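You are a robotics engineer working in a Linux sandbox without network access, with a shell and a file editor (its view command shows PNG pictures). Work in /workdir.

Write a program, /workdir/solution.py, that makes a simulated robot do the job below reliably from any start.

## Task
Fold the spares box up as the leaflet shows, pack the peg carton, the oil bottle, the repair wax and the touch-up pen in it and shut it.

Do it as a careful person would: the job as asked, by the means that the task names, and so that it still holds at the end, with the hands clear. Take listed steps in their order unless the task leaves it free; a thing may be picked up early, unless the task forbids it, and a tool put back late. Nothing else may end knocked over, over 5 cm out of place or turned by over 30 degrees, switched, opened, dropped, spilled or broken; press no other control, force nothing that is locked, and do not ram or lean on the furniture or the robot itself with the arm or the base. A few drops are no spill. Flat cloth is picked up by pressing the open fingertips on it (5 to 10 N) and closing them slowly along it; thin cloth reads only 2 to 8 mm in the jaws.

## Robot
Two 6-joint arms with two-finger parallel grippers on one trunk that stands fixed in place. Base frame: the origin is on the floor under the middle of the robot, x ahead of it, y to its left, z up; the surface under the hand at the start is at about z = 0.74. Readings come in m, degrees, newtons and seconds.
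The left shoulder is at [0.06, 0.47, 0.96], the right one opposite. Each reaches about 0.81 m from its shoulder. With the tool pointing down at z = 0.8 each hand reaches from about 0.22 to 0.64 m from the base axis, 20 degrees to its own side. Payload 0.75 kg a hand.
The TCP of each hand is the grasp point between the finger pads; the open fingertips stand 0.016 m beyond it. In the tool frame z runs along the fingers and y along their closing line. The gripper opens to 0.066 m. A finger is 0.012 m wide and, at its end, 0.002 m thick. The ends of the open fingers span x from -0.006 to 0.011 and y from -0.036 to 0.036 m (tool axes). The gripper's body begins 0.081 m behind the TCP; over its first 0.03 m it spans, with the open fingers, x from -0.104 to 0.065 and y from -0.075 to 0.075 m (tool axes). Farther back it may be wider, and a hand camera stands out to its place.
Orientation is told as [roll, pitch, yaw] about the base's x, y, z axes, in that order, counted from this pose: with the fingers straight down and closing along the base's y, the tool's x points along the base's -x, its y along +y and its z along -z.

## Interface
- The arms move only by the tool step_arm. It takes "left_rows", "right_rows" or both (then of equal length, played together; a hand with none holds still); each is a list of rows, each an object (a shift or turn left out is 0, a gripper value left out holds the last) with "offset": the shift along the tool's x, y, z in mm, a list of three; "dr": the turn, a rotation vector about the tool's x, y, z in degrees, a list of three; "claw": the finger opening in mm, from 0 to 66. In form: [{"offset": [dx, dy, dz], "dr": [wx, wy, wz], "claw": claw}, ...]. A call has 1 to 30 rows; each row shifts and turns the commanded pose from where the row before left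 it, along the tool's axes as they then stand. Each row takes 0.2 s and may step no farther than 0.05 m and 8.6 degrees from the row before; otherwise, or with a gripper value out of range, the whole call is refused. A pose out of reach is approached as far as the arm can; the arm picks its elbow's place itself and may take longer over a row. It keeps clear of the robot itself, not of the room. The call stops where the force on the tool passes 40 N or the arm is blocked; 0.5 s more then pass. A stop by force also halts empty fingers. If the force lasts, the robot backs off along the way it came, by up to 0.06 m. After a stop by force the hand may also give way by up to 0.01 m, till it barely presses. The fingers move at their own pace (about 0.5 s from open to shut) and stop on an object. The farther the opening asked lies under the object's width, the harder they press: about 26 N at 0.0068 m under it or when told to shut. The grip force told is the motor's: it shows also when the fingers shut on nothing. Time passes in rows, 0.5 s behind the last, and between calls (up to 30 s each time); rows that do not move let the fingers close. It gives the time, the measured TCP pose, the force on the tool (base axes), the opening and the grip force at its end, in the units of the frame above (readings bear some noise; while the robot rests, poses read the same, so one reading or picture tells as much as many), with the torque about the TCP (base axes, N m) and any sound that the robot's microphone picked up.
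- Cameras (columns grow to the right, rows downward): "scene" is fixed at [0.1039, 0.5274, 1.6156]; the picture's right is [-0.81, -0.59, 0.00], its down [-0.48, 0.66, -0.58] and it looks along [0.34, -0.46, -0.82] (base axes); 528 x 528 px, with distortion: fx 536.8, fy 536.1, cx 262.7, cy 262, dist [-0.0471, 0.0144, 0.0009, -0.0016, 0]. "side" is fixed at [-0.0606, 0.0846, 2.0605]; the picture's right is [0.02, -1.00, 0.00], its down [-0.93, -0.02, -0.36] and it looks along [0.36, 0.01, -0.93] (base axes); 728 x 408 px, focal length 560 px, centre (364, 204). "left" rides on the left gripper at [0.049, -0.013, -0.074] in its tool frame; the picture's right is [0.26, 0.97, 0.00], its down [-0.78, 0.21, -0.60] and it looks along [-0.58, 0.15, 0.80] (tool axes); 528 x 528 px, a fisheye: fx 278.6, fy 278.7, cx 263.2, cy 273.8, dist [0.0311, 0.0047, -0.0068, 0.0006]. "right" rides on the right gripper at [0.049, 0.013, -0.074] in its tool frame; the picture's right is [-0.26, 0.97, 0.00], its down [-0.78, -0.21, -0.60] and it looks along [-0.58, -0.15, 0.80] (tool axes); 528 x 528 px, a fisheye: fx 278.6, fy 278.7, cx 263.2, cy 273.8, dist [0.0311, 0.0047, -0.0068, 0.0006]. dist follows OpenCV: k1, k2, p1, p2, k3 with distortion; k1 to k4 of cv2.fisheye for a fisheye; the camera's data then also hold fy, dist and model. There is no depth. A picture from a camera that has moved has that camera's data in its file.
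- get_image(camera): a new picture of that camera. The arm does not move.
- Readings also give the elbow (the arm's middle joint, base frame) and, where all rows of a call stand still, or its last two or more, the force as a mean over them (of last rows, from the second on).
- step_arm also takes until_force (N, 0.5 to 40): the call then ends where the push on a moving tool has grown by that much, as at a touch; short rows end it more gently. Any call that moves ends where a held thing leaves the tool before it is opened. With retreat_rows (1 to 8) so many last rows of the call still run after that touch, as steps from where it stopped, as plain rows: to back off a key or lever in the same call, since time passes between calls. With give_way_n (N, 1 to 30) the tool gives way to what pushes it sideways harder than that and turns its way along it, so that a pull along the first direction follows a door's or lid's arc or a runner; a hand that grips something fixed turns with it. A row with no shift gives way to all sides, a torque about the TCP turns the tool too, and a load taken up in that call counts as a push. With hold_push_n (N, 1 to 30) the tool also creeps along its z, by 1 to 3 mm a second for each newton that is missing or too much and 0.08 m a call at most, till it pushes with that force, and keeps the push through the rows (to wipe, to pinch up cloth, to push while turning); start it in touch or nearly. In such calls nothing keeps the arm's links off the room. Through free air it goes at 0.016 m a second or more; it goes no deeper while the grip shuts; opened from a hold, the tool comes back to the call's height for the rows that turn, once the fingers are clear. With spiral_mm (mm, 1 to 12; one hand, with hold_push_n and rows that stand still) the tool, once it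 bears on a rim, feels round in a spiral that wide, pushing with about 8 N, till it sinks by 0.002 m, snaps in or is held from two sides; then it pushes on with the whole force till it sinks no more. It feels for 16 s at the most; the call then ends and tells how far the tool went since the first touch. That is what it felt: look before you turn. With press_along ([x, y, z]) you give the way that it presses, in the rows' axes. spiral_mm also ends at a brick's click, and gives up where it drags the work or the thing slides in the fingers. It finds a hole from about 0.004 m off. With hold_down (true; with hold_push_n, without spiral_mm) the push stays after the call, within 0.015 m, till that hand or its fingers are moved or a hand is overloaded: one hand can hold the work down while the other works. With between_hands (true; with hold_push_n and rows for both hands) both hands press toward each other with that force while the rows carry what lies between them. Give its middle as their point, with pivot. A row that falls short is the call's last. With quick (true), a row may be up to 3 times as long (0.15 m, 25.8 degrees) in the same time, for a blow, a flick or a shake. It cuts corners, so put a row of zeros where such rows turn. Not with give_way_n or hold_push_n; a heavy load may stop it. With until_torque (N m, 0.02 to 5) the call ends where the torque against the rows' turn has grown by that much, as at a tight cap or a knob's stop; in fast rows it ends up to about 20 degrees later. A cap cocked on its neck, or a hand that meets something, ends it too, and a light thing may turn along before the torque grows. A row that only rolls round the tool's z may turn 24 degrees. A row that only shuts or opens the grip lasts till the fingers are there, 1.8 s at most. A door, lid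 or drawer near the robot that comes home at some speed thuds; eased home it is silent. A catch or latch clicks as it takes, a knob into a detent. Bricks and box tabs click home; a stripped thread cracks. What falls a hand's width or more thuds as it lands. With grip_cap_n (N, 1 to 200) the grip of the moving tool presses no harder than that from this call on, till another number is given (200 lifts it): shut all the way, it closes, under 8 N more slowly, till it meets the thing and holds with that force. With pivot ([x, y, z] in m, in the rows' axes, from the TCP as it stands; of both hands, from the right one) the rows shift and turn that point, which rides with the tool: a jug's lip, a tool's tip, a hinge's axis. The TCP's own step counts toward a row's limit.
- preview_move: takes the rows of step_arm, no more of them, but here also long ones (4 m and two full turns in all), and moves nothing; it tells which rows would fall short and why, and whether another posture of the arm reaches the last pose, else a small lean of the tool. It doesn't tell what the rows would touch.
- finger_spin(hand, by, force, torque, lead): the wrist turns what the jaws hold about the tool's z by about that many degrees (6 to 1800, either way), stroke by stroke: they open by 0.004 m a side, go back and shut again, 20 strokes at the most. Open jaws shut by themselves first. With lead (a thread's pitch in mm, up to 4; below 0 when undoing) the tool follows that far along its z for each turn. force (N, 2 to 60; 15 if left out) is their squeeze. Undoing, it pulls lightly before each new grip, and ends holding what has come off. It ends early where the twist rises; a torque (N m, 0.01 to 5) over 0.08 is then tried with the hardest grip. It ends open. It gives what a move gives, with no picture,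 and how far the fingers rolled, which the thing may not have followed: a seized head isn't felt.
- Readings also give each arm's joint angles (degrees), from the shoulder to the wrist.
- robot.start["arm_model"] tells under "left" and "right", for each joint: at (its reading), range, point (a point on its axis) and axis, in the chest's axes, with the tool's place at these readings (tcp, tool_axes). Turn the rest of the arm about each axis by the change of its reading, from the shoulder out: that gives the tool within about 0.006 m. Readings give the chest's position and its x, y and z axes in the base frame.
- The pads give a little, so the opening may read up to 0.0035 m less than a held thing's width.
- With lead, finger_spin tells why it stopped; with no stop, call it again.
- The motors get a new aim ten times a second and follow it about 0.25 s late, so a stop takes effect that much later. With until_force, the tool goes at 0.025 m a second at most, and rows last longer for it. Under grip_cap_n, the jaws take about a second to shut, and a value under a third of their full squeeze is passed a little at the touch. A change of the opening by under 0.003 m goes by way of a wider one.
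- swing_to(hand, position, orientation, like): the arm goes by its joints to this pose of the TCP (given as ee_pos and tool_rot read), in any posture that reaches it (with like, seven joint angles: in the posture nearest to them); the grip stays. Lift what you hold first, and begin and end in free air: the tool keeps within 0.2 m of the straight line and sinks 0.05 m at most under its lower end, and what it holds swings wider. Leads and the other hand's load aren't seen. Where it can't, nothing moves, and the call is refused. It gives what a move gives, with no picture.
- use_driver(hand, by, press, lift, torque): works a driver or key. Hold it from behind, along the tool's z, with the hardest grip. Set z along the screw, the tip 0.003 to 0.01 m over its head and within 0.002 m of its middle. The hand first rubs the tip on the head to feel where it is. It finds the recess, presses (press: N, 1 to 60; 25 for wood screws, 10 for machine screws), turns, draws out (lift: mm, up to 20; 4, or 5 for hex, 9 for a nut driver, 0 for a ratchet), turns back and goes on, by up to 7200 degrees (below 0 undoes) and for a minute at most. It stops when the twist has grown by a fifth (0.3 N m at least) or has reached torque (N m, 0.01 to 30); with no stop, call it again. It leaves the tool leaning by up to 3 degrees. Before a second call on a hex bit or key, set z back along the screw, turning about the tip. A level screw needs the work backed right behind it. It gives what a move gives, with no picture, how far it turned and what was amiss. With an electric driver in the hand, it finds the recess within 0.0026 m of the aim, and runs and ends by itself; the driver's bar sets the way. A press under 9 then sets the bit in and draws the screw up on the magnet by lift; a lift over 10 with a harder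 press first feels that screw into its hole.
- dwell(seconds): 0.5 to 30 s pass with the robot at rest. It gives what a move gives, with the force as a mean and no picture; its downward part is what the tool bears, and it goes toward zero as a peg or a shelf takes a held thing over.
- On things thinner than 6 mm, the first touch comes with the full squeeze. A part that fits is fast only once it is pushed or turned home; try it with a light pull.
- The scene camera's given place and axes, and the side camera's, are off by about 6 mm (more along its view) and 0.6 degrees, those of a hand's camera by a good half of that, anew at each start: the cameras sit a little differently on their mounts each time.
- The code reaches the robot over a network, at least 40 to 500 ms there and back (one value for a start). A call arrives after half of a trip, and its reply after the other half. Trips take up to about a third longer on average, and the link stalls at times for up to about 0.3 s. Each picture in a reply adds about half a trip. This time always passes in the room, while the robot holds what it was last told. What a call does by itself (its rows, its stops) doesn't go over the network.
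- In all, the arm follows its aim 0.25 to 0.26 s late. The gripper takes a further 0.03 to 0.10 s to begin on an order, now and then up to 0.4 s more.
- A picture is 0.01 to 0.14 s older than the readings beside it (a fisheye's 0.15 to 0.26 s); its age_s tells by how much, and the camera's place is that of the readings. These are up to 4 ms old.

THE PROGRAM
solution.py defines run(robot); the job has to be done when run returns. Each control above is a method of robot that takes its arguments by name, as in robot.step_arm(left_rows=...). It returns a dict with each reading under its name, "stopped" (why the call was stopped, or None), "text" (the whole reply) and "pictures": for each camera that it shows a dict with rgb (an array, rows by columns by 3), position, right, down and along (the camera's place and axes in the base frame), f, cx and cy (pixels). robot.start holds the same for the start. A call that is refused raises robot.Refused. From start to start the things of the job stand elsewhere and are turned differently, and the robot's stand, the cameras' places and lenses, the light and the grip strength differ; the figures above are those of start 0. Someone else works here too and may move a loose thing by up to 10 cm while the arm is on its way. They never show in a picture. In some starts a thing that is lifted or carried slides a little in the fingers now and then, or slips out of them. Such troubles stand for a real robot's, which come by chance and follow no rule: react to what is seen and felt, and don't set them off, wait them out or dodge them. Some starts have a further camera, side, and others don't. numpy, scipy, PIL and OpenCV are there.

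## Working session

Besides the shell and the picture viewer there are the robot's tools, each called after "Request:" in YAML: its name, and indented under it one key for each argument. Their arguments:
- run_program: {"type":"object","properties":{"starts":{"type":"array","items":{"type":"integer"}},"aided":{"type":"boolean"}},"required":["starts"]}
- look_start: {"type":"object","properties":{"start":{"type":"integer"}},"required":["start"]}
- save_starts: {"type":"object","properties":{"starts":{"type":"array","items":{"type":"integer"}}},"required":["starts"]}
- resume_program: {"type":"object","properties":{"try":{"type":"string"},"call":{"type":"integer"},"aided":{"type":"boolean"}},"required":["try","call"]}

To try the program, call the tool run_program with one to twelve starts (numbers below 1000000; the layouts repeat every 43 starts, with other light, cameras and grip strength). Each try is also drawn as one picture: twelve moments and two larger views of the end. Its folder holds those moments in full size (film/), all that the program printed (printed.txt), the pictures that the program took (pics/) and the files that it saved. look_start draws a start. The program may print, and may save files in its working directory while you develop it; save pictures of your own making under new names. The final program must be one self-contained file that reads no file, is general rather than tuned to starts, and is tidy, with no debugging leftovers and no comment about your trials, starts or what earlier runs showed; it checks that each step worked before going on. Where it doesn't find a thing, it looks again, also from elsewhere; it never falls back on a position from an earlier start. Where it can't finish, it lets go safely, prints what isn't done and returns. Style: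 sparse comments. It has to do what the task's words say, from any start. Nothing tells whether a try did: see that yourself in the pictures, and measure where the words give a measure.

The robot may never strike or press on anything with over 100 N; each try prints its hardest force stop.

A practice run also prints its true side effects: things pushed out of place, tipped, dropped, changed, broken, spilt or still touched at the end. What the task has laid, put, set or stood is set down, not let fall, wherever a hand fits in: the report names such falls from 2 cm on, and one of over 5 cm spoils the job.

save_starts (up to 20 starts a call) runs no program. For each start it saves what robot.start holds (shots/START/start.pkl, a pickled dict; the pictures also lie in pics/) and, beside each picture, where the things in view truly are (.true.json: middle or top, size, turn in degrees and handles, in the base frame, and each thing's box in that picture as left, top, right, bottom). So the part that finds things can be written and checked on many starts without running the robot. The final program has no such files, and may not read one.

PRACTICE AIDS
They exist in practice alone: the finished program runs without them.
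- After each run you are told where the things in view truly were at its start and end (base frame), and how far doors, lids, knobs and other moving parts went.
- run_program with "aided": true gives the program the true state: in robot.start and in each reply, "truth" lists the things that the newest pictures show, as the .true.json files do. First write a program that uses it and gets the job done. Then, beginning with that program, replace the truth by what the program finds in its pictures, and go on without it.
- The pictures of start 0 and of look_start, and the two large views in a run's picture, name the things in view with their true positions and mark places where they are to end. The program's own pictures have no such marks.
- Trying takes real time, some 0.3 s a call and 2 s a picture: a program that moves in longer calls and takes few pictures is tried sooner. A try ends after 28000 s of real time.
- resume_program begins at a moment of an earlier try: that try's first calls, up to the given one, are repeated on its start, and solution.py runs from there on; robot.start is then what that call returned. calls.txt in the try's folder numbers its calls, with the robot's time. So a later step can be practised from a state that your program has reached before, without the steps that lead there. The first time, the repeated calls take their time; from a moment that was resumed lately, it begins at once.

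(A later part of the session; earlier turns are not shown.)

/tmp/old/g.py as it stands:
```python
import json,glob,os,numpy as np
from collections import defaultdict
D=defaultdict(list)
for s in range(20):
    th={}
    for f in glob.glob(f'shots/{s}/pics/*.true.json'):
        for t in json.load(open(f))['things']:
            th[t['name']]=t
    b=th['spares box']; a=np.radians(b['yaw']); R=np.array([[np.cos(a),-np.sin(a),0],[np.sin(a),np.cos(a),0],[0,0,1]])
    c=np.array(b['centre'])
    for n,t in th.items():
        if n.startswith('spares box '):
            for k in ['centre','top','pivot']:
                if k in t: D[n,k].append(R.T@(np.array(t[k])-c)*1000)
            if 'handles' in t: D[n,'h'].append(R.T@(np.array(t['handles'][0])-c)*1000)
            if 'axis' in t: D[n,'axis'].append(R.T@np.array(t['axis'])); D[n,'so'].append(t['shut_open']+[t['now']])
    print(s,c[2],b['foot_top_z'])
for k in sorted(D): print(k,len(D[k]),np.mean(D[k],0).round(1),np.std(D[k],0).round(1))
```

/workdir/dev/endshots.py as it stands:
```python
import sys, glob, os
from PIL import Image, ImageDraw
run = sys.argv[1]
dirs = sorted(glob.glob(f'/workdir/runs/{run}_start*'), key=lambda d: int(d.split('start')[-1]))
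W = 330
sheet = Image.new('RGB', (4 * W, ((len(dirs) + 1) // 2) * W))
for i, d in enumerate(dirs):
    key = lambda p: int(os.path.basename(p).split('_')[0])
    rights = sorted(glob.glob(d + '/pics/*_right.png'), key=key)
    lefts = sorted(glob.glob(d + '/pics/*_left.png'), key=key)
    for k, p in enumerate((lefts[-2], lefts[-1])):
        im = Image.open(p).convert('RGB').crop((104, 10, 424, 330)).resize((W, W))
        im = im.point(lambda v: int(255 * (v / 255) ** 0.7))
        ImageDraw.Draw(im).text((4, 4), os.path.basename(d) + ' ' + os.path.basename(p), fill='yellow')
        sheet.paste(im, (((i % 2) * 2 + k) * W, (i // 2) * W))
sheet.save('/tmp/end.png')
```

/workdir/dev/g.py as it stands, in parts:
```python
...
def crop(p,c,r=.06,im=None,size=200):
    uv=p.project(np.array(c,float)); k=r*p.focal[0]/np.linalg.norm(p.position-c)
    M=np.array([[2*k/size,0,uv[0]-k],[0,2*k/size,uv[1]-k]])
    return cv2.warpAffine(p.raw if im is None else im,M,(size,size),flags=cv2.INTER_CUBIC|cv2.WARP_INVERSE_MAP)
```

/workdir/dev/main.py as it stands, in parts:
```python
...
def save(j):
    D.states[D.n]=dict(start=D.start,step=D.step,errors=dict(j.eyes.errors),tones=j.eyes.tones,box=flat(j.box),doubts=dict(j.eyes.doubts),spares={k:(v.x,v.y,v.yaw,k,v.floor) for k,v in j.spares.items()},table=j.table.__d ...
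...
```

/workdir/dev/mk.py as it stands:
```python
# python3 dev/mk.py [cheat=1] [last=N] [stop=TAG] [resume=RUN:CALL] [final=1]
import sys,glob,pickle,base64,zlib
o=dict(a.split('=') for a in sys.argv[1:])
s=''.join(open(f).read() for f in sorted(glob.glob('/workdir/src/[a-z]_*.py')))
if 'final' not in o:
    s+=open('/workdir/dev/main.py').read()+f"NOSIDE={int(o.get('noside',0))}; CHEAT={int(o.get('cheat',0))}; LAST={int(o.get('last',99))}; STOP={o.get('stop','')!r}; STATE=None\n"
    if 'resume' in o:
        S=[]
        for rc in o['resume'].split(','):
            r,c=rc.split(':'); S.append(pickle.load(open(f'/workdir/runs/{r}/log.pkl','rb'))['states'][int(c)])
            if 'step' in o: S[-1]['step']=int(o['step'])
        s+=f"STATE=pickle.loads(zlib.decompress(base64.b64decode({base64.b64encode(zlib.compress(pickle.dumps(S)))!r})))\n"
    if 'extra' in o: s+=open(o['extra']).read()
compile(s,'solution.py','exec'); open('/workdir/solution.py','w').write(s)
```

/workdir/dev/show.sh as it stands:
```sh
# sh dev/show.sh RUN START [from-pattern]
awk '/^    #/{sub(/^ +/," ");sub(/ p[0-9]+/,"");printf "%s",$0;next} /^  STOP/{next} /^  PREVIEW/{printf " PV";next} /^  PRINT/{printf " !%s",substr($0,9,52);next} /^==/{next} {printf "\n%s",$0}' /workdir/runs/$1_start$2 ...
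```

```bash
cd /workdir && python3 - <<'E'
from PIL import Image, ImageDraw
d='runs/074_start104/pics/'
rows=[['710_left','711_right','712_scene','722_right'],['740_left','741_right','742_scene','750_right'],['767_left','768_right','769_scene','775_right']]
W=440
im=Image.new('RGB',(W*4,W*3))
for i,r in enumerate(rows):
    for j,n in enumerate(r):
        p=Image.open(d+n+'.png').convert('RGB')
        if 'scene' in n: p=p.crop((120,140,380,400))
        p=p.resize((W,W)); ImageDraw.Draw(p).text((4,4),n,fill='yellow'); im.paste(p,(j*W,i*W))
im.save('/tmp/a.png')
E
cat dev/main.py; cat dev/dryfrom.py; cat dev/looks.py | head -60
```

```text
# ---------------- development wrapper ----------------
import pickle, base64, zlib, time as _time, traceback
TN={'front':'front wall','rim':'wall top','inner':'inner wall','back':'back wall','lid':'lid','flap':'lid flap'}
for a_,b_ in(('far','left'),('near','right')):
    TN.update({f'{a_} side':f'{b_} side',f'{a_} front ear':f'{b_} front ear',f'{a_} back ear':f'{b_} back ear',f'{a_} wing':f'{b_} lid wing'})
NT={'spares box '+v:k for k,v in TN.items()}
I_=lambda v:','.join(str(int(round(x))) for x in v)
SH=lambda k:''.join(w[0] for w in k.split()) if ' ' in k else k
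class D: tf={}; n=0; npic=0; things={}; folds={}; box=None; time=0; looks=[]; pics=[]; states={}; job=None; shown={}; off=np.zeros(3); step=0; tilt=0; trace=[]; fresh=set()
def say(*a):
    with open('dev.txt','a') as f: f.write(' '.join(map(str,a))+'\n')
_print=print
def print(*a): say('  PRINT',*a); _print(*a)
class Proxy:
    def __init__(s,r,start): s.r=r; s.start=start; s.Refused=r.Refused; s.note(start)
    def note(s,r):
        D.time=r.get('time',D.time)
        for t in r.get('truth',()):
            D.things[t['name']]=t
            if t['name']=='spares box': D.box=(*t['centre'][:2],t['yaw']%360-180); D.tilt=t['tilt']
            elif t['name'] in NT: D.folds[NT[t['name']]]=t['now']; D.fresh.add(NT[t['name']])
    def __getattr__(s,k):
        def f(**kw):
            try: r=getattr(s.r,k)(**kw)
            except s.Refused as e: say('  REFUSED',k,str(e)[:150]); raise
            t0=D.time; D.n+=1; s.note(r)
            if k=='swing_to': D.trace.append(f"swing {D.time-t0:.1f}s {I_(kw['like'])} -> {I_(r[kw['hand']+'_joint angles'])}")
            if k=='get_image': D.npic+=1; a=D.job.eyes.arms.get(kw['camera']); D.pics.append((kw['camera'],a and a.angles,D.n,{k:v for k,v in D.things.items() if k in SIZES}))
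            if k=='step_arm' and 'out of reach' in r['text']: say('  SHORT',D.n,[r[a+'_joint angles'] for a in('left','right') if a+' hand out' in r['text']])
            if k=='step_arm' and r['stopped']: say('  STOP',D.n,r['stopped'])
            if k=='preview_move' and 'fall short' in r['text']: say('  PREVIEW',r['text'][:150])
            return r
        return f
_take=Rig.take
def take(self,r):
    h=self.heard
    try: _take(self,r)
    finally:
        b=D.job.box
        if D.box: b=Place(*(np.array(D.box)+D.off))
        D.trace.append(f"#{D.n} t{D.time:.0f} "+'|'.join(f"{a.name[0].upper()}{I_(b.local(a.pose()[0]))} aim{I_(b.local(a.aim()[0]))} w{a.width:.1f} F{I_(a.force)}" for a in self.arms)+(f"|B{I_([b.x*1e3,b.y*1e3,b.yaw,D.tilt])} " if D.box else '')+self.heard[len(h):]+' '.join(f'{SH(k)}{v:.0f}' for k,v in D.folds.items() if abs(v-D.tf.get(k,0))>1.5)); D.tf.update({k:v for k,v in D.folds.items() if abs(v-D.tf.get(k,0))>1.5})
Rig.take=take
def flat(b): return (b.x,b.y,b.yaw,dict(b.folds))
_look=Eyes.look
def look(self):
    before,doubts=flat(self.box),dict(self.doubts); t=_time.process_time(); D.fresh=set(); err=''
    try: _look(self)
    except Failed as f:
        err=' LOOKFAIL'
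        if not CHEAT: raise
    finally:
        b=self.box; D.looks.append(dict(pic=D.npic,before=before,doubts=doubts,after=flat(b),truth=D.box and (*D.box,dict(D.folds)),fresh=set(D.fresh),errors=dict(self.errors),off=D.off,n=D.n,tilt=D.tilt,npics=len(self.pictures)))
        ch=[k for k in NAMES if abs(b.folds[k]-D.shown.get(k,(0,0))[0])>2.5 or abs(D.folds.get(k,0)-D.shown.get(k,(0,0))[1])>2.5 or doubts.get(k,0)>10]
        D.shown.update({k:(b.folds[k],D.folds.get(k,0)) for k in ch})
        d=np.array(flat(b)[:3])-(D.box or flat(b)[:3])-D.off
        say(f"    #{D.n} t{D.time:.0f} p{D.npic} B{I_([b.x*1e3,b.y*1e3,b.yaw])} d{d[0]*1e3:.1f},{d[1]*1e3:.1f},{d[2]:.1f} a{self.agreement(self.pictures,b,2):.2f}"+(f' tilt{D.tilt:.0f}' if D.tilt>1 else '')+err,*[f"{SH(k)}{b.folds[k]:.0f}/{D.folds.get(k,0):.0f}{'' if k in D.fresh else '?'}" for k in ch])
    if CHEAT and D.box:
        bad={k:v for k,v in D.folds.items() if k in D.fresh and k in doubts and abs(v-b.folds[k])>(5 if 'side' in k or k in('back','lid') else 9)}
        if bad or err or np.any(np.abs(d)>(.005,.005,2)):
            say('    CHEAT'); self.box=Box(*(np.array(D.box)+D.off if err or np.any(np.abs(d)>(.005,.005,2)) else flat(b)[:3]),{**b.folds,**bad}); self.doubts=dict.fromkeys(self.doubts,7)
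Eyes.look=look
ARMKEYS='error sag claw tcp tool angles width force command joints slack trim push'.split()
def save(j):
    D.states[D.n]=dict(start=D.start,step=D.step,errors=dict(j.eyes.errors),tones=j.eyes.tones,box=flat(j.box),doubts=dict(j.eyes.doubts),spares={k:(v.x,v.y,v.yaw,k,v.floor) for k,v in j.spares.items()},table=j.table.__dict__,arms=[{k:getattr(a,k) for k in ARMKEYS} for a in j.rig.arms],heard=j.rig.heard,n=D.n,off=D.off,folds=dict(D.folds),tbox=D.box,shown=dict(D.shown),things=dict(D.things))
def dump():
    pickle.dump(dict(looks=D.looks,pics=D.pics,states=D.states,start=D.start),open('log.pkl','wb')); open('trace.txt','w').write('\n'.join(D.trace)+'\n')
_attempt=Job.attempt
def attempt(self,action,*a):
    tag=action.__name__+''.join(' '+(str(x) if not isinstance(x,tuple) else I_(np.array(x)*(1e3,1e3,1))) for x in a if not isinstance(x,cKDTree))
    if STOP and tag.startswith(STOP): raise Failed('dev stop')
    say(tag); D.trace.append(tag)
    r=_attempt(self,action,*a); save(self)
    if D.box and action.__name__ in('pack','shut'):
        T=Place(*D.box); say('     ',*[f"{k[:3]}{I_(self.box.local(v.at(0,0,0))[:2])}/{I_([*T.local(np.array(D.things[k]['centre'])),(D.things[k]['yaw']-T.yaw)%180-90])}" for k,v in self.spares.items() if v.floor and k in D.things])
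    return r
Job.attempt=attempt
_steps=Job.steps
def steps(self):
    D.job=self; out=[]
    if STATE:
        S=STATE; self.eyes.errors=S['errors']; self.eyes.tones=S['tones']; self.eyes.box=self.eyes.before=Box(*S['box']); self.eyes.doubts=S['doubts']; self.spares={k:Spare(*v) for k,v in S['spares'].items()}
        self.table=Table.__new__(Table); self.table.__dict__=S['table']; self.rig.heard=S['heard']; self.eyes.brink=(self.table.near+.005,self.table.right+.01); self.mind()
        for a,v in zip(self.rig.arms,S['arms']): a.__dict__.update(v)
        D.n,D.off,D.folds,D.box,D.shown,D.things=S['n'],S['off'],S['folds'],S['tbox'],S['shown'],S['things']
    for i,st in enumerate(_steps(self)):
        def f(i=i,st=st):
            D.step=i; say('==',st.__name__,f'cpu{_time.process_time():.0f}'); st()
            if i==0:
                if D.box: D.off=np.array(flat(self.box)[:3])-D.box
                say('  box',I_(np.array(flat(self.box)[:3])*(1e3,1e3,1)),'off',np.round(D.off*(1e3,1e3,1),1),'table',I_([self.table.near*1e3,self.table.right*1e3]),'err',*[I_(np.degrees(a.error)) for a in self.rig.arms],*[k[:3]+I_((v.at(0,0,0)[:2]-D.things[k]['centre'][:2])*1e3 if k in D.things else []) for k,v in self.spares.items()],f'#{D.n}')
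                D.step=1; save(self)
        f.__name__=st.__name__
        if (STATE['step'] if STATE else 0)<=i<=LAST: out.append(f)
    return out
Job.steps=steps
_run=run
def run(robot):
    global STATE
    if STATE: STATE=min(STATE,key=lambda S:sum(norm(a['tcp']-robot.start[n+'_ee_pos']) for a,n in zip(S['arms'],('left','right'))))
    st=STATE['start'] if STATE else robot.start
    if NOSIDE: st={**st,'pictures':{k:v for k,v in st['pictures'].items() if k!='side'}}
    D.start={**{k:v for k,v in st.items() if k!='truth'},'pictures':dict.fromkeys(st['pictures'])}
    try: _run(Proxy(robot,st))
    except Exception: say(traceback.format_exc()[-1500:]); _print('CRASH')
    finally: dump(); say('END',f't{D.time:.0f} cpu{_time.process_time():.0f}',*[f'{SH(k)}{v:.0f}' for k,v in D.folds.items()])
# kinematic dry run from a saved state: python3 dryfrom.py RUN CALL [STEP]
from g import *
import dry
from scipy.spatial import cKDTree
def go(run,call=None,step=None):
    r=Run(run); call=call or min(r.states); j=r.job(call); at=G.Job.attempt; out=[]; G.print=lambda *a:0; t0=time.time()
    def attempt(action,*a):
        x=at(j,action,*a); nm=action.__name__
        if nm=='roll_front' and not x: j.rig.heard='click click'
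        if x or nm in('set_aside','bring'): out.append(nm+''.join(' '+(str(v) if not isinstance(v,tuple) else '%.3f,%.3f,%d'%v) for v in a if not isinstance(v,cKDTree))+('!'+str(x)[4:30] if x else '')+f'[{time.time()-t0:.0f}]')
        return x
    j.attempt=attempt
    try:
        for st in j.steps()[step or r.states[call]['step']:]: st()
        res='OK'
    except G.Failed as f: res='FAILED '+str(f)
    print(run,res,'; '.join(out),flush=True)
if __name__=='__main__': go(sys.argv[1],*map(int,sys.argv[2:]))
# re-run the tracker on logged looks: python3 looks.py RUNGLOB...
from g import *
for n in sys.argv[1:]:
  r=Run(n); E=G.Eyes(FakeRig(r.log['start'])); out=[]; T=next(iter(r.states.values()))['table']; E.brink=(T['near']+.005,T['right']+.01)
  for L in r.looks:
    E.errors=L['errors']; P=[r.pic(i) for i in range(L['pic']-3,L['pic'])]; E.box=G.Box(*L['before']); E.doubts=L['doubts']; t=time.time()
    E.before=E.before.folded({k:v for k,v in E.box.folds.items() if k not in E.doubts})
    try: b=E.before=E.track(P)
    except G.Failed: out.append(f"{L['n']}:FAIL"); continue
    d=(np.array([b.x,b.y,b.yaw])-L['truth'][:3]-r.off)*(1e3,1e3,1)
    bad=[f"{k}{b.folds[k]:.0f}/{v:.0f}" for k,v in L['truth'][3].items() if k in L['doubts'] and abs(v-b.folds[k])>(3 if k in('lid','back') else 5)]
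    out.append(f"{E.agreement(P,b,2)*100:.0f}"+(f"[#{L['n']} {d} {' '.join(bad)}]" if bad or np.any(abs(d)>(3,3,1.5)) else ''))
  print(n,*out)
```

View /tmp/a.png

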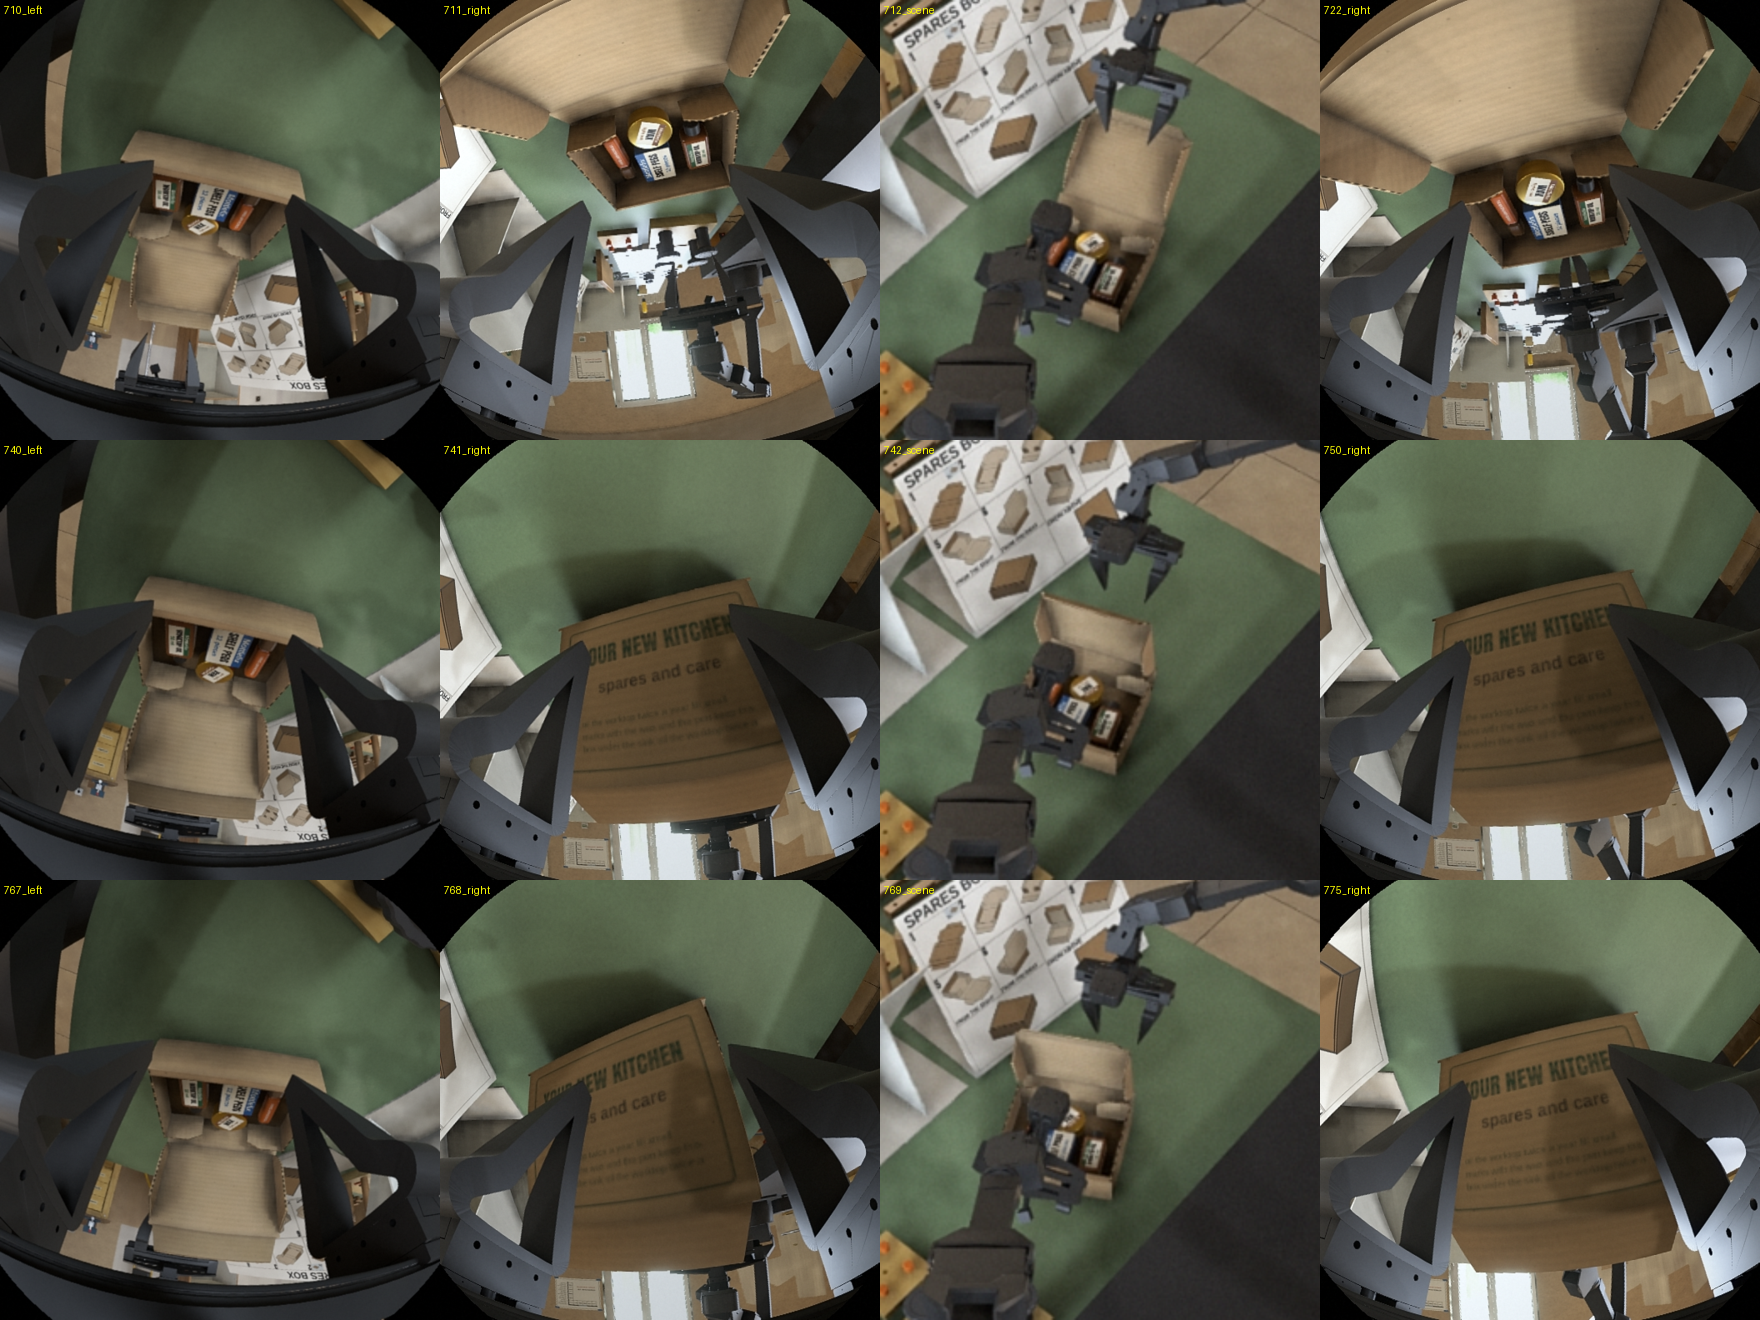

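```bash
cd /workdir && python3 dev/endshots.py 074 && python3 dev/mk.py
```

```text
(no output)
```

View /tmp/end.png

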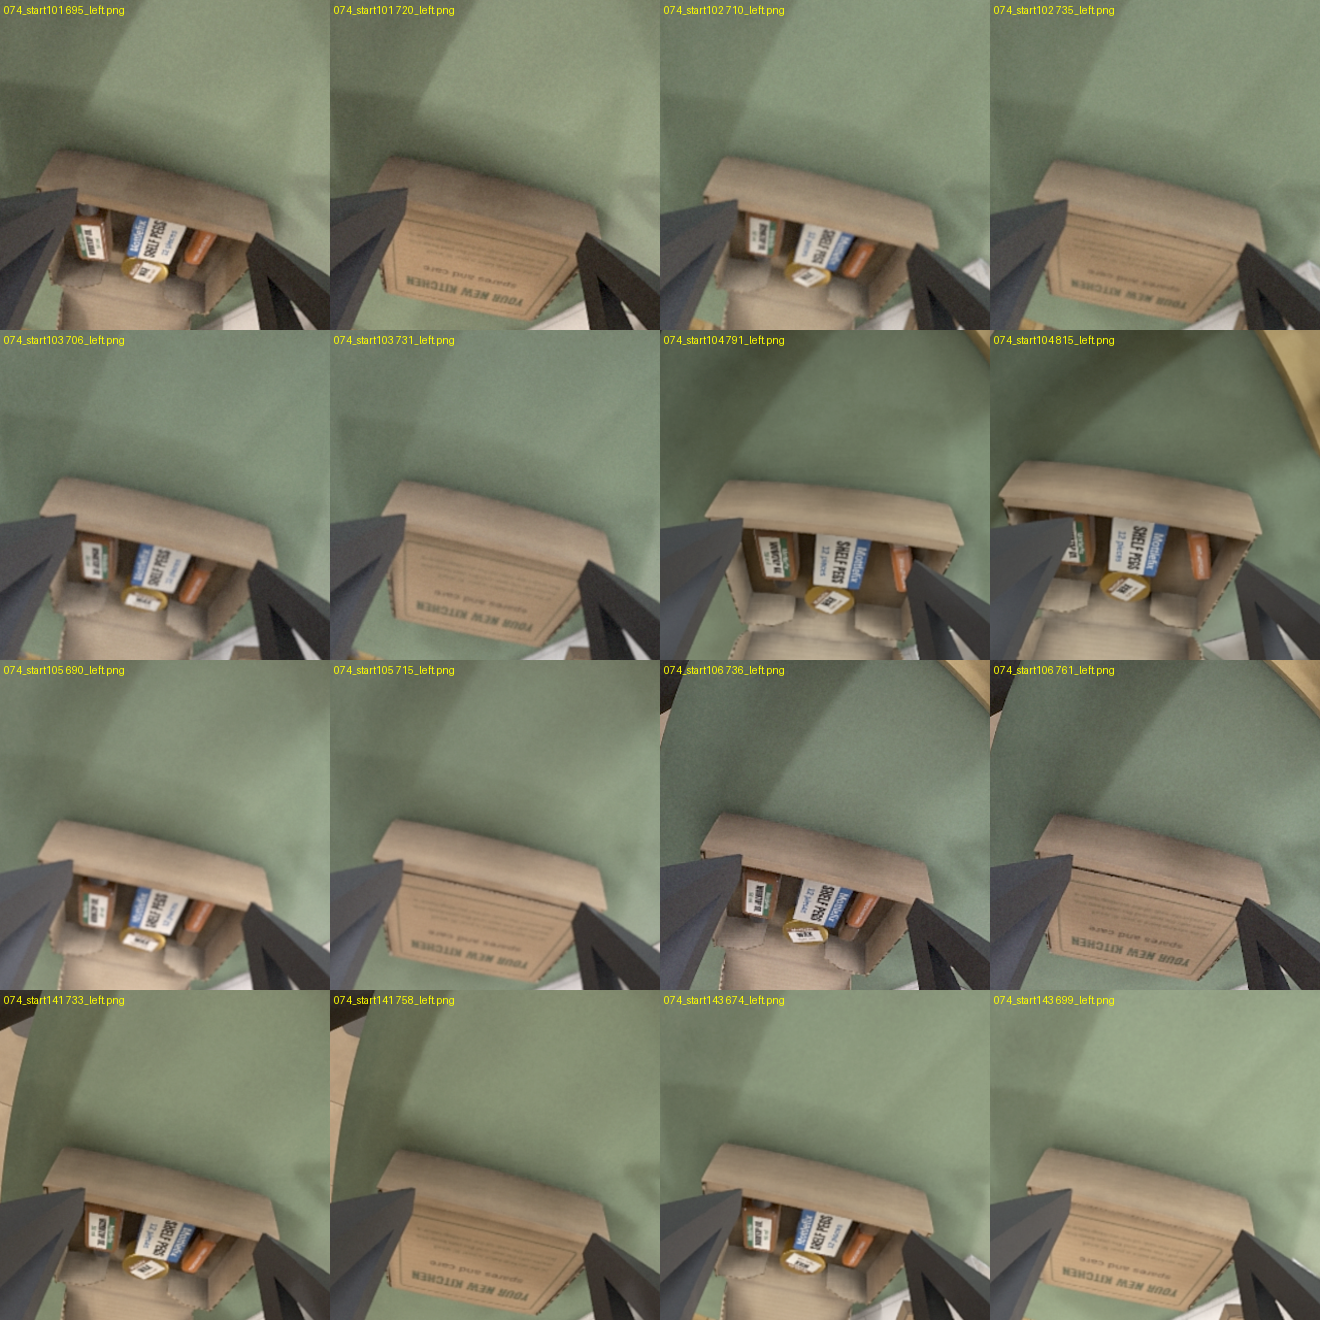

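Request:
run_program:
  starts: [104]
  aided: true

```text
start 104: the program ran to its end; ended at 1418 s after 700 calls; force stops 0; side effects: none; picture: runs/075_start104/film.png
truly, at the start (base frame, m): spares box middle [0.313, -0.157, 0.741], turned 166.0 degrees; peg carton middle [0.36, 0.116, 0.753], turned -160.0 degrees; spares box inside top [0.312, -0.159, 0.743], turned 166.0 degrees; oil bottle middle [0.447, 0.19, 0.753], turned 175.0 degrees; repair wax middle [0.271, 0.135, 0.751], turned -76.0 degrees; touch-up pen middle [0.505, 0.08, 0.748], turned 84.0 degrees; screw-in leg middle [0.35, 0.312, 0.789], turned -90.0 degrees; spares box front wall middle [0.337, -0.059, 0.741], turned to -0.0 degrees (shut 90.0, open 0.0); screw-in leg middle [0.35, 0.225, 0.789], turned -90.0 degrees; spares box wall top middle [0.343, -0.032, 0.741], turned to -0.0 degrees (shut 90.0, open 0.0); spares box inner wall middle [0.35, -0.006, 0.741], turned to -0.0 degrees (shut 90.0, open 0.0); orange locking pin middle [0.44, 0.265, 0.759], turned -90.0 degrees; orange locking pin middle [0.44, 0.315, 0.759], turned -90.0 degrees; orange locking pin middle [0.49, 0.265, 0.759], turned -90.0 degrees; orange locking pin middle [0.49, 0.315, 0.759], turned -90.0 degrees; spares box left front ear middle [0.449, -0.085, 0.741], turned to -0.0 degrees (shut 90.0, open 0.0)
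truly, at the end (base frame, m): spares box middle [0.391, -0.089, 0.741], turned -164.0 degrees; peg carton middle [0.39, -0.064, 0.756], turned -74.0 degrees; spares box inside top [0.391, -0.091, 0.743], turned -164.0 degrees; oil bottle middle [0.341, -0.098, 0.756], turned -71.0 degrees; repair wax middle [0.403, -0.133, 0.754], turned 78.0 degrees; touch-up pen middle [0.44, -0.073, 0.751], turned 107.0 degrees; spares box wall top middle [0.371, -0.018, 0.79], turned to 82.8 degrees (shut 90.0, open 0.0); spares box back wall middle [0.411, -0.163, 0.766], turned to 88.0 degrees (shut 90.0, open 0.0); spares box front wall middle [0.37, -0.015, 0.766], turned to 89.4 degrees (shut 90.0, open 0.0); spares box inner wall middle [0.372, -0.022, 0.767], turned to 96.3 degrees (shut 90.0, open 0.0); spares box lid flap middle [0.373, -0.026, 0.767], turned to 86.6 degrees (shut 90.0, open 0.0); spares box right back ear middle [0.347, -0.175, 0.766], turned to 94.3 degrees (shut 90.0, open 0.0); screw-in leg middle [0.35, 0.225, 0.789], turned -90.0 degrees; spares box left back ear middle [0.472, -0.14, 0.765], turned to 95.2 degrees (shut 90.0, open 0.0); spares box lid middle [0.392, -0.095, 0.788], turned to 93.2 degrees (shut 90.0, open 0.0); screw-in leg middle [0.26, 0.225, 0.789], turned -90.0 degrees
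truly, parts that move: spares box front wall turns from 90 (shut) to 0 (open) degrees: -0 at the start, -0.1 to 90.5 on the way, 89.4 at the end; spares box wall top turns from 90 (shut) to 0 (open) degrees: -0 at the start, -0.2 to 96.7 on the way, 82.8 at the end; spares box inner wall turns from 90 (shut) to 0 (open) degrees: -0 at the start, -0 to 107.8 on the way, 96.3 at the end; spares box left front ear turns from 90 (shut) to 0 (open) degrees: -0 at the start, -17.6 to 136.3 on the way, 89.6 at the end; spares box back wall turns from 90 (shut) to 0 (open) degrees: -0 at the start, -1.3 to 91.1 on the way, 88 at the end; spares box left back ear turns from 90 (shut) to 0 (open) degrees: 0 at the start, -17.6 to 169.3 on the way, 95.2 at the end; spares box left side turns from 90 (shut) to 0 (open) degrees: 0 at the start, 0 to 142.5 on the way, 90.7 at the end; spares box lid turns from 90 (shut) to 0 (open) degrees: -0 at the start, -5.5 to 93.9 on the way, 93.2 at the end
fold_ear: the hands have no room side by side
The box is folded, packed and shut.
```

```bash
cd /workdir; uptime; sh dev/show.sh 075 104 | tail -22; awk '/^shut/{f=1} f' runs/075_start104/trace.txt | cut -c1-170; ps aux --sort=-%cpu | head -5
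```

```text
 16:00:06 up 18:48,  0 users,  load average: 0.15, 0.06, 0.07
bring 370,-100,-3 #381 t710 B369,-103,-2 d-0.2,-0.9,-0.1 a0.80 fs90/92? fbe78/78
pinch_ear 1 -1 #401 t752 B369,-103,-2 d-0.3,-1.3,-0.3 a0.80 fbe99/99
pinch_ear -1 -1 #426 t805 B368,-103,-2 d0.1,-1.3,0.5 a0.80 nbe103/101
raise_back #442 t851 B367,-104,-3 d-0.5,-0.6,0.2 a0.75 rim90/84 inner90/96 back40/40
bend far wing #469 t922 B367,-104,-3 d-0.0,-1.5,0.0 a0.74 fw81/79
wring far wing #489 t971 B367,-104,-3 d0.2,-1.1,0.2 a0.75 fw94/93
bring 390,-80,18 #500 t989 B386,-77,18 d0.2,-1.1,0.3 a0.76
bend near wing #526 t1055 B388,-78,18 d-0.1,-1.2,0.4 a0.76 nw83/79
wring near wing #551 t1115 B388,-81,17 d-0.2,-0.8,0.5 a0.79 nw93/91
bend flap #571 t1170 B389,-84,17 d0.2,-0.6,-0.4 a0.76 back31/31 flap81/81
pack repair wax #603 t1226 B389,-84,17 d0.4,-0.5,-0.3 a0.75 fbe97/97?
      rep3,-49/1,-45,14,-28
pack oil bottle #626 t1274 B388,-84,17 d-0.4,-0.5,0.1 a0.76
      oil-46,4/-48,5,16,1 rep3,-48/1,-45,14,-28
pack touch-up pen #648 t1318 B392,-81,16 d-0.1,-1.0,0.1 a0.75
      oil-48,3/-49,4,16,1 rep2,-49/0,-46,14,-27 tou52,-3/52,2,11,1
pack peg carton #671 t1364 B392,-81,16 d-0.1,-1.1,0.1 a0.75
      peg8,22/7,23,16,0 oil-51,3/-50,4,16,3 rep2,-48/0,-46,14,-27 tou54,-1/52,2,11,1
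shut #696 t1408 B393,-84,16 d-0.6,-0.5,-0.4 a0.79 back89/88 lid89/93 flap70/87 nbe102/94 nw80/91?
      peg8,22/6,24,16,0 oil-51,3/-51,5,16,3 rep2,-48/-1,-46,14,-28 tou54,-1/52,2,11,1 !The box is folded, packed and shut.
END t1417 cpu86 front89 rim83 inner96 ffe90 back88 fbe95 fs91 lid93 fw93 ns90 nfe90 nbe94 flap87 nw91

shut
#673 t1367 L-11,149,127 aim-11,149,125 w66.0 F0,0,0|R-12,-152,125 aim-10,-151,125 w66.0 F0,0,0|B392,-80,16,0 
#675 t1371 L4,71,84 aim0,68,85 w0.0 F0,1,0|R-11,-152,126 aim-10,-151,125 w66.0 F0,1,0|B392,-80,16,0 
#676 t1373 L4,69,55 aim0,68,55 w0.0 F0,1,11|R-11,-152,126 aim-10,-151,125 w66.0 F0,1,-1|B392,-80,16,0 
#679 t1378 L4,70,55 aim1,69,55 w0.0 F0,1,10|R3,-261,65 aim0,-257,66 w0.0 F0,0,-1|B392,-81,16,0 
#680 t1383 L4,71,55 aim1,69,55 w0.0 F0,0,8|R-2,18,102 aim1,18,107 w0.0 F1,-1,0|B392,-81,16,0 back91 lid60
#681 t1386 L3,88,93 aim0,89,90 w0.0 F0,-1,0|R-3,17,103 aim0,17,107 w0.0 F1,-1,1|B392,-80,16,0 
#682 t1387 L3,89,93 aim0,89,90 w0.0 F0,0,0|R-3,22,92 aim0,22,97 w0.0 F0,1,-1|B392,-80,16,0 lid67
#683 t1389 L-1,59,82 aim0,57,82 w0.0 F-2,4,-2|R-3,23,92 aim0,23,97 w0.0 F0,-2,2|B393,-81,16,0 flap116
#684 t1391 L1,61,67 aim0,60,67 w0.0 F-1,2,2|R-2,26,81 aim0,29,87 w0.0 F2,-2,0|B393,-82,16,0 lid78 flap110
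#685 t1393 L0,67,65 aim-1,68,64 w0.0 F0,1,-1|R-2,31,72 aim-1,33,76 w0.0 F2,0,2|B394,-83,16,0 lid82 flap93
#686 t1395 L1,129,91 aim-1,128,90 w0.0 F0,1,-1|R-2,31,72 aim-1,33,76 w0.0 F2,0,0|B394,-83,16,0 
#687 t1397 L1,129,92 aim-1,128,90 w0.0 F-2,0,0|R-4,35,60 aim-1,35,65 w0.0 F0,0,0|B394,-83,16,0 lid88 flap91
#688 t1399 L1,129,92 aim-1,128,90 w0.0 F0,0,0|R-4,35,48 aim-1,36,54 w0.0 F0,1,10|B394,-83,16,0 lid94 flap86
#689 t1402 L1,128,92 aim-1,128,90 w0.0 F0,1,-1|R-6,34,72 aim-4,35,75 w0.0 F-1,-1,-1|B394,-83,16,0 
#691 t1405 L-12,153,127 aim-11,153,125 w66.0 F0,-1,0|R-5,35,73 aim-4,35,75 w0.0 F-1,0,0|B394,-83,16,0 
#693 t1408 L-12,153,127 aim-11,153,125 w66.0 F0,0,0|R-13,-148,127 aim-11,-147,125 w66.0 F-2,0,0|B394,-83,16,0 back88 fbe95 nbe94
#698 t1415 L-11,161,220 aim-10,160,215 w66.0 F2,-1,0|R-12,-148,127 aim-11,-147,125 w66.0 F0,-1,0|B394,-83,16,0 
#700 t1417 L-12,161,220 aim-10,160,215 w66.0 F0,-1,0|R-12,-161,217 aim-12,-160,215 w66.0 F1,0,1|B394,-83,16,0 
USER       PID %CPU %MEM    VSZ   RSS TTY      STAT START   TIME COMMAND
root         1  0.4  0.3  67524 14760 ?        S<Ll Dec22   5:15 /process_api --firecracker-init --addr 0.0.0.0:2024 --max-ws-buffer-size 32768 --block-local-connections --log-vsock-port 5002 --control-vsock-port 5001 --listen-vsock-port 2024 --tcp-readiness-only --auth-required
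root     27692  0.3  0.0      0     0 ?        I    10:41   1:04 [kdamond.0]
root        48  0.0  0.0      0     0 ?        S    Dec22   0:45 [kswapd0]
```

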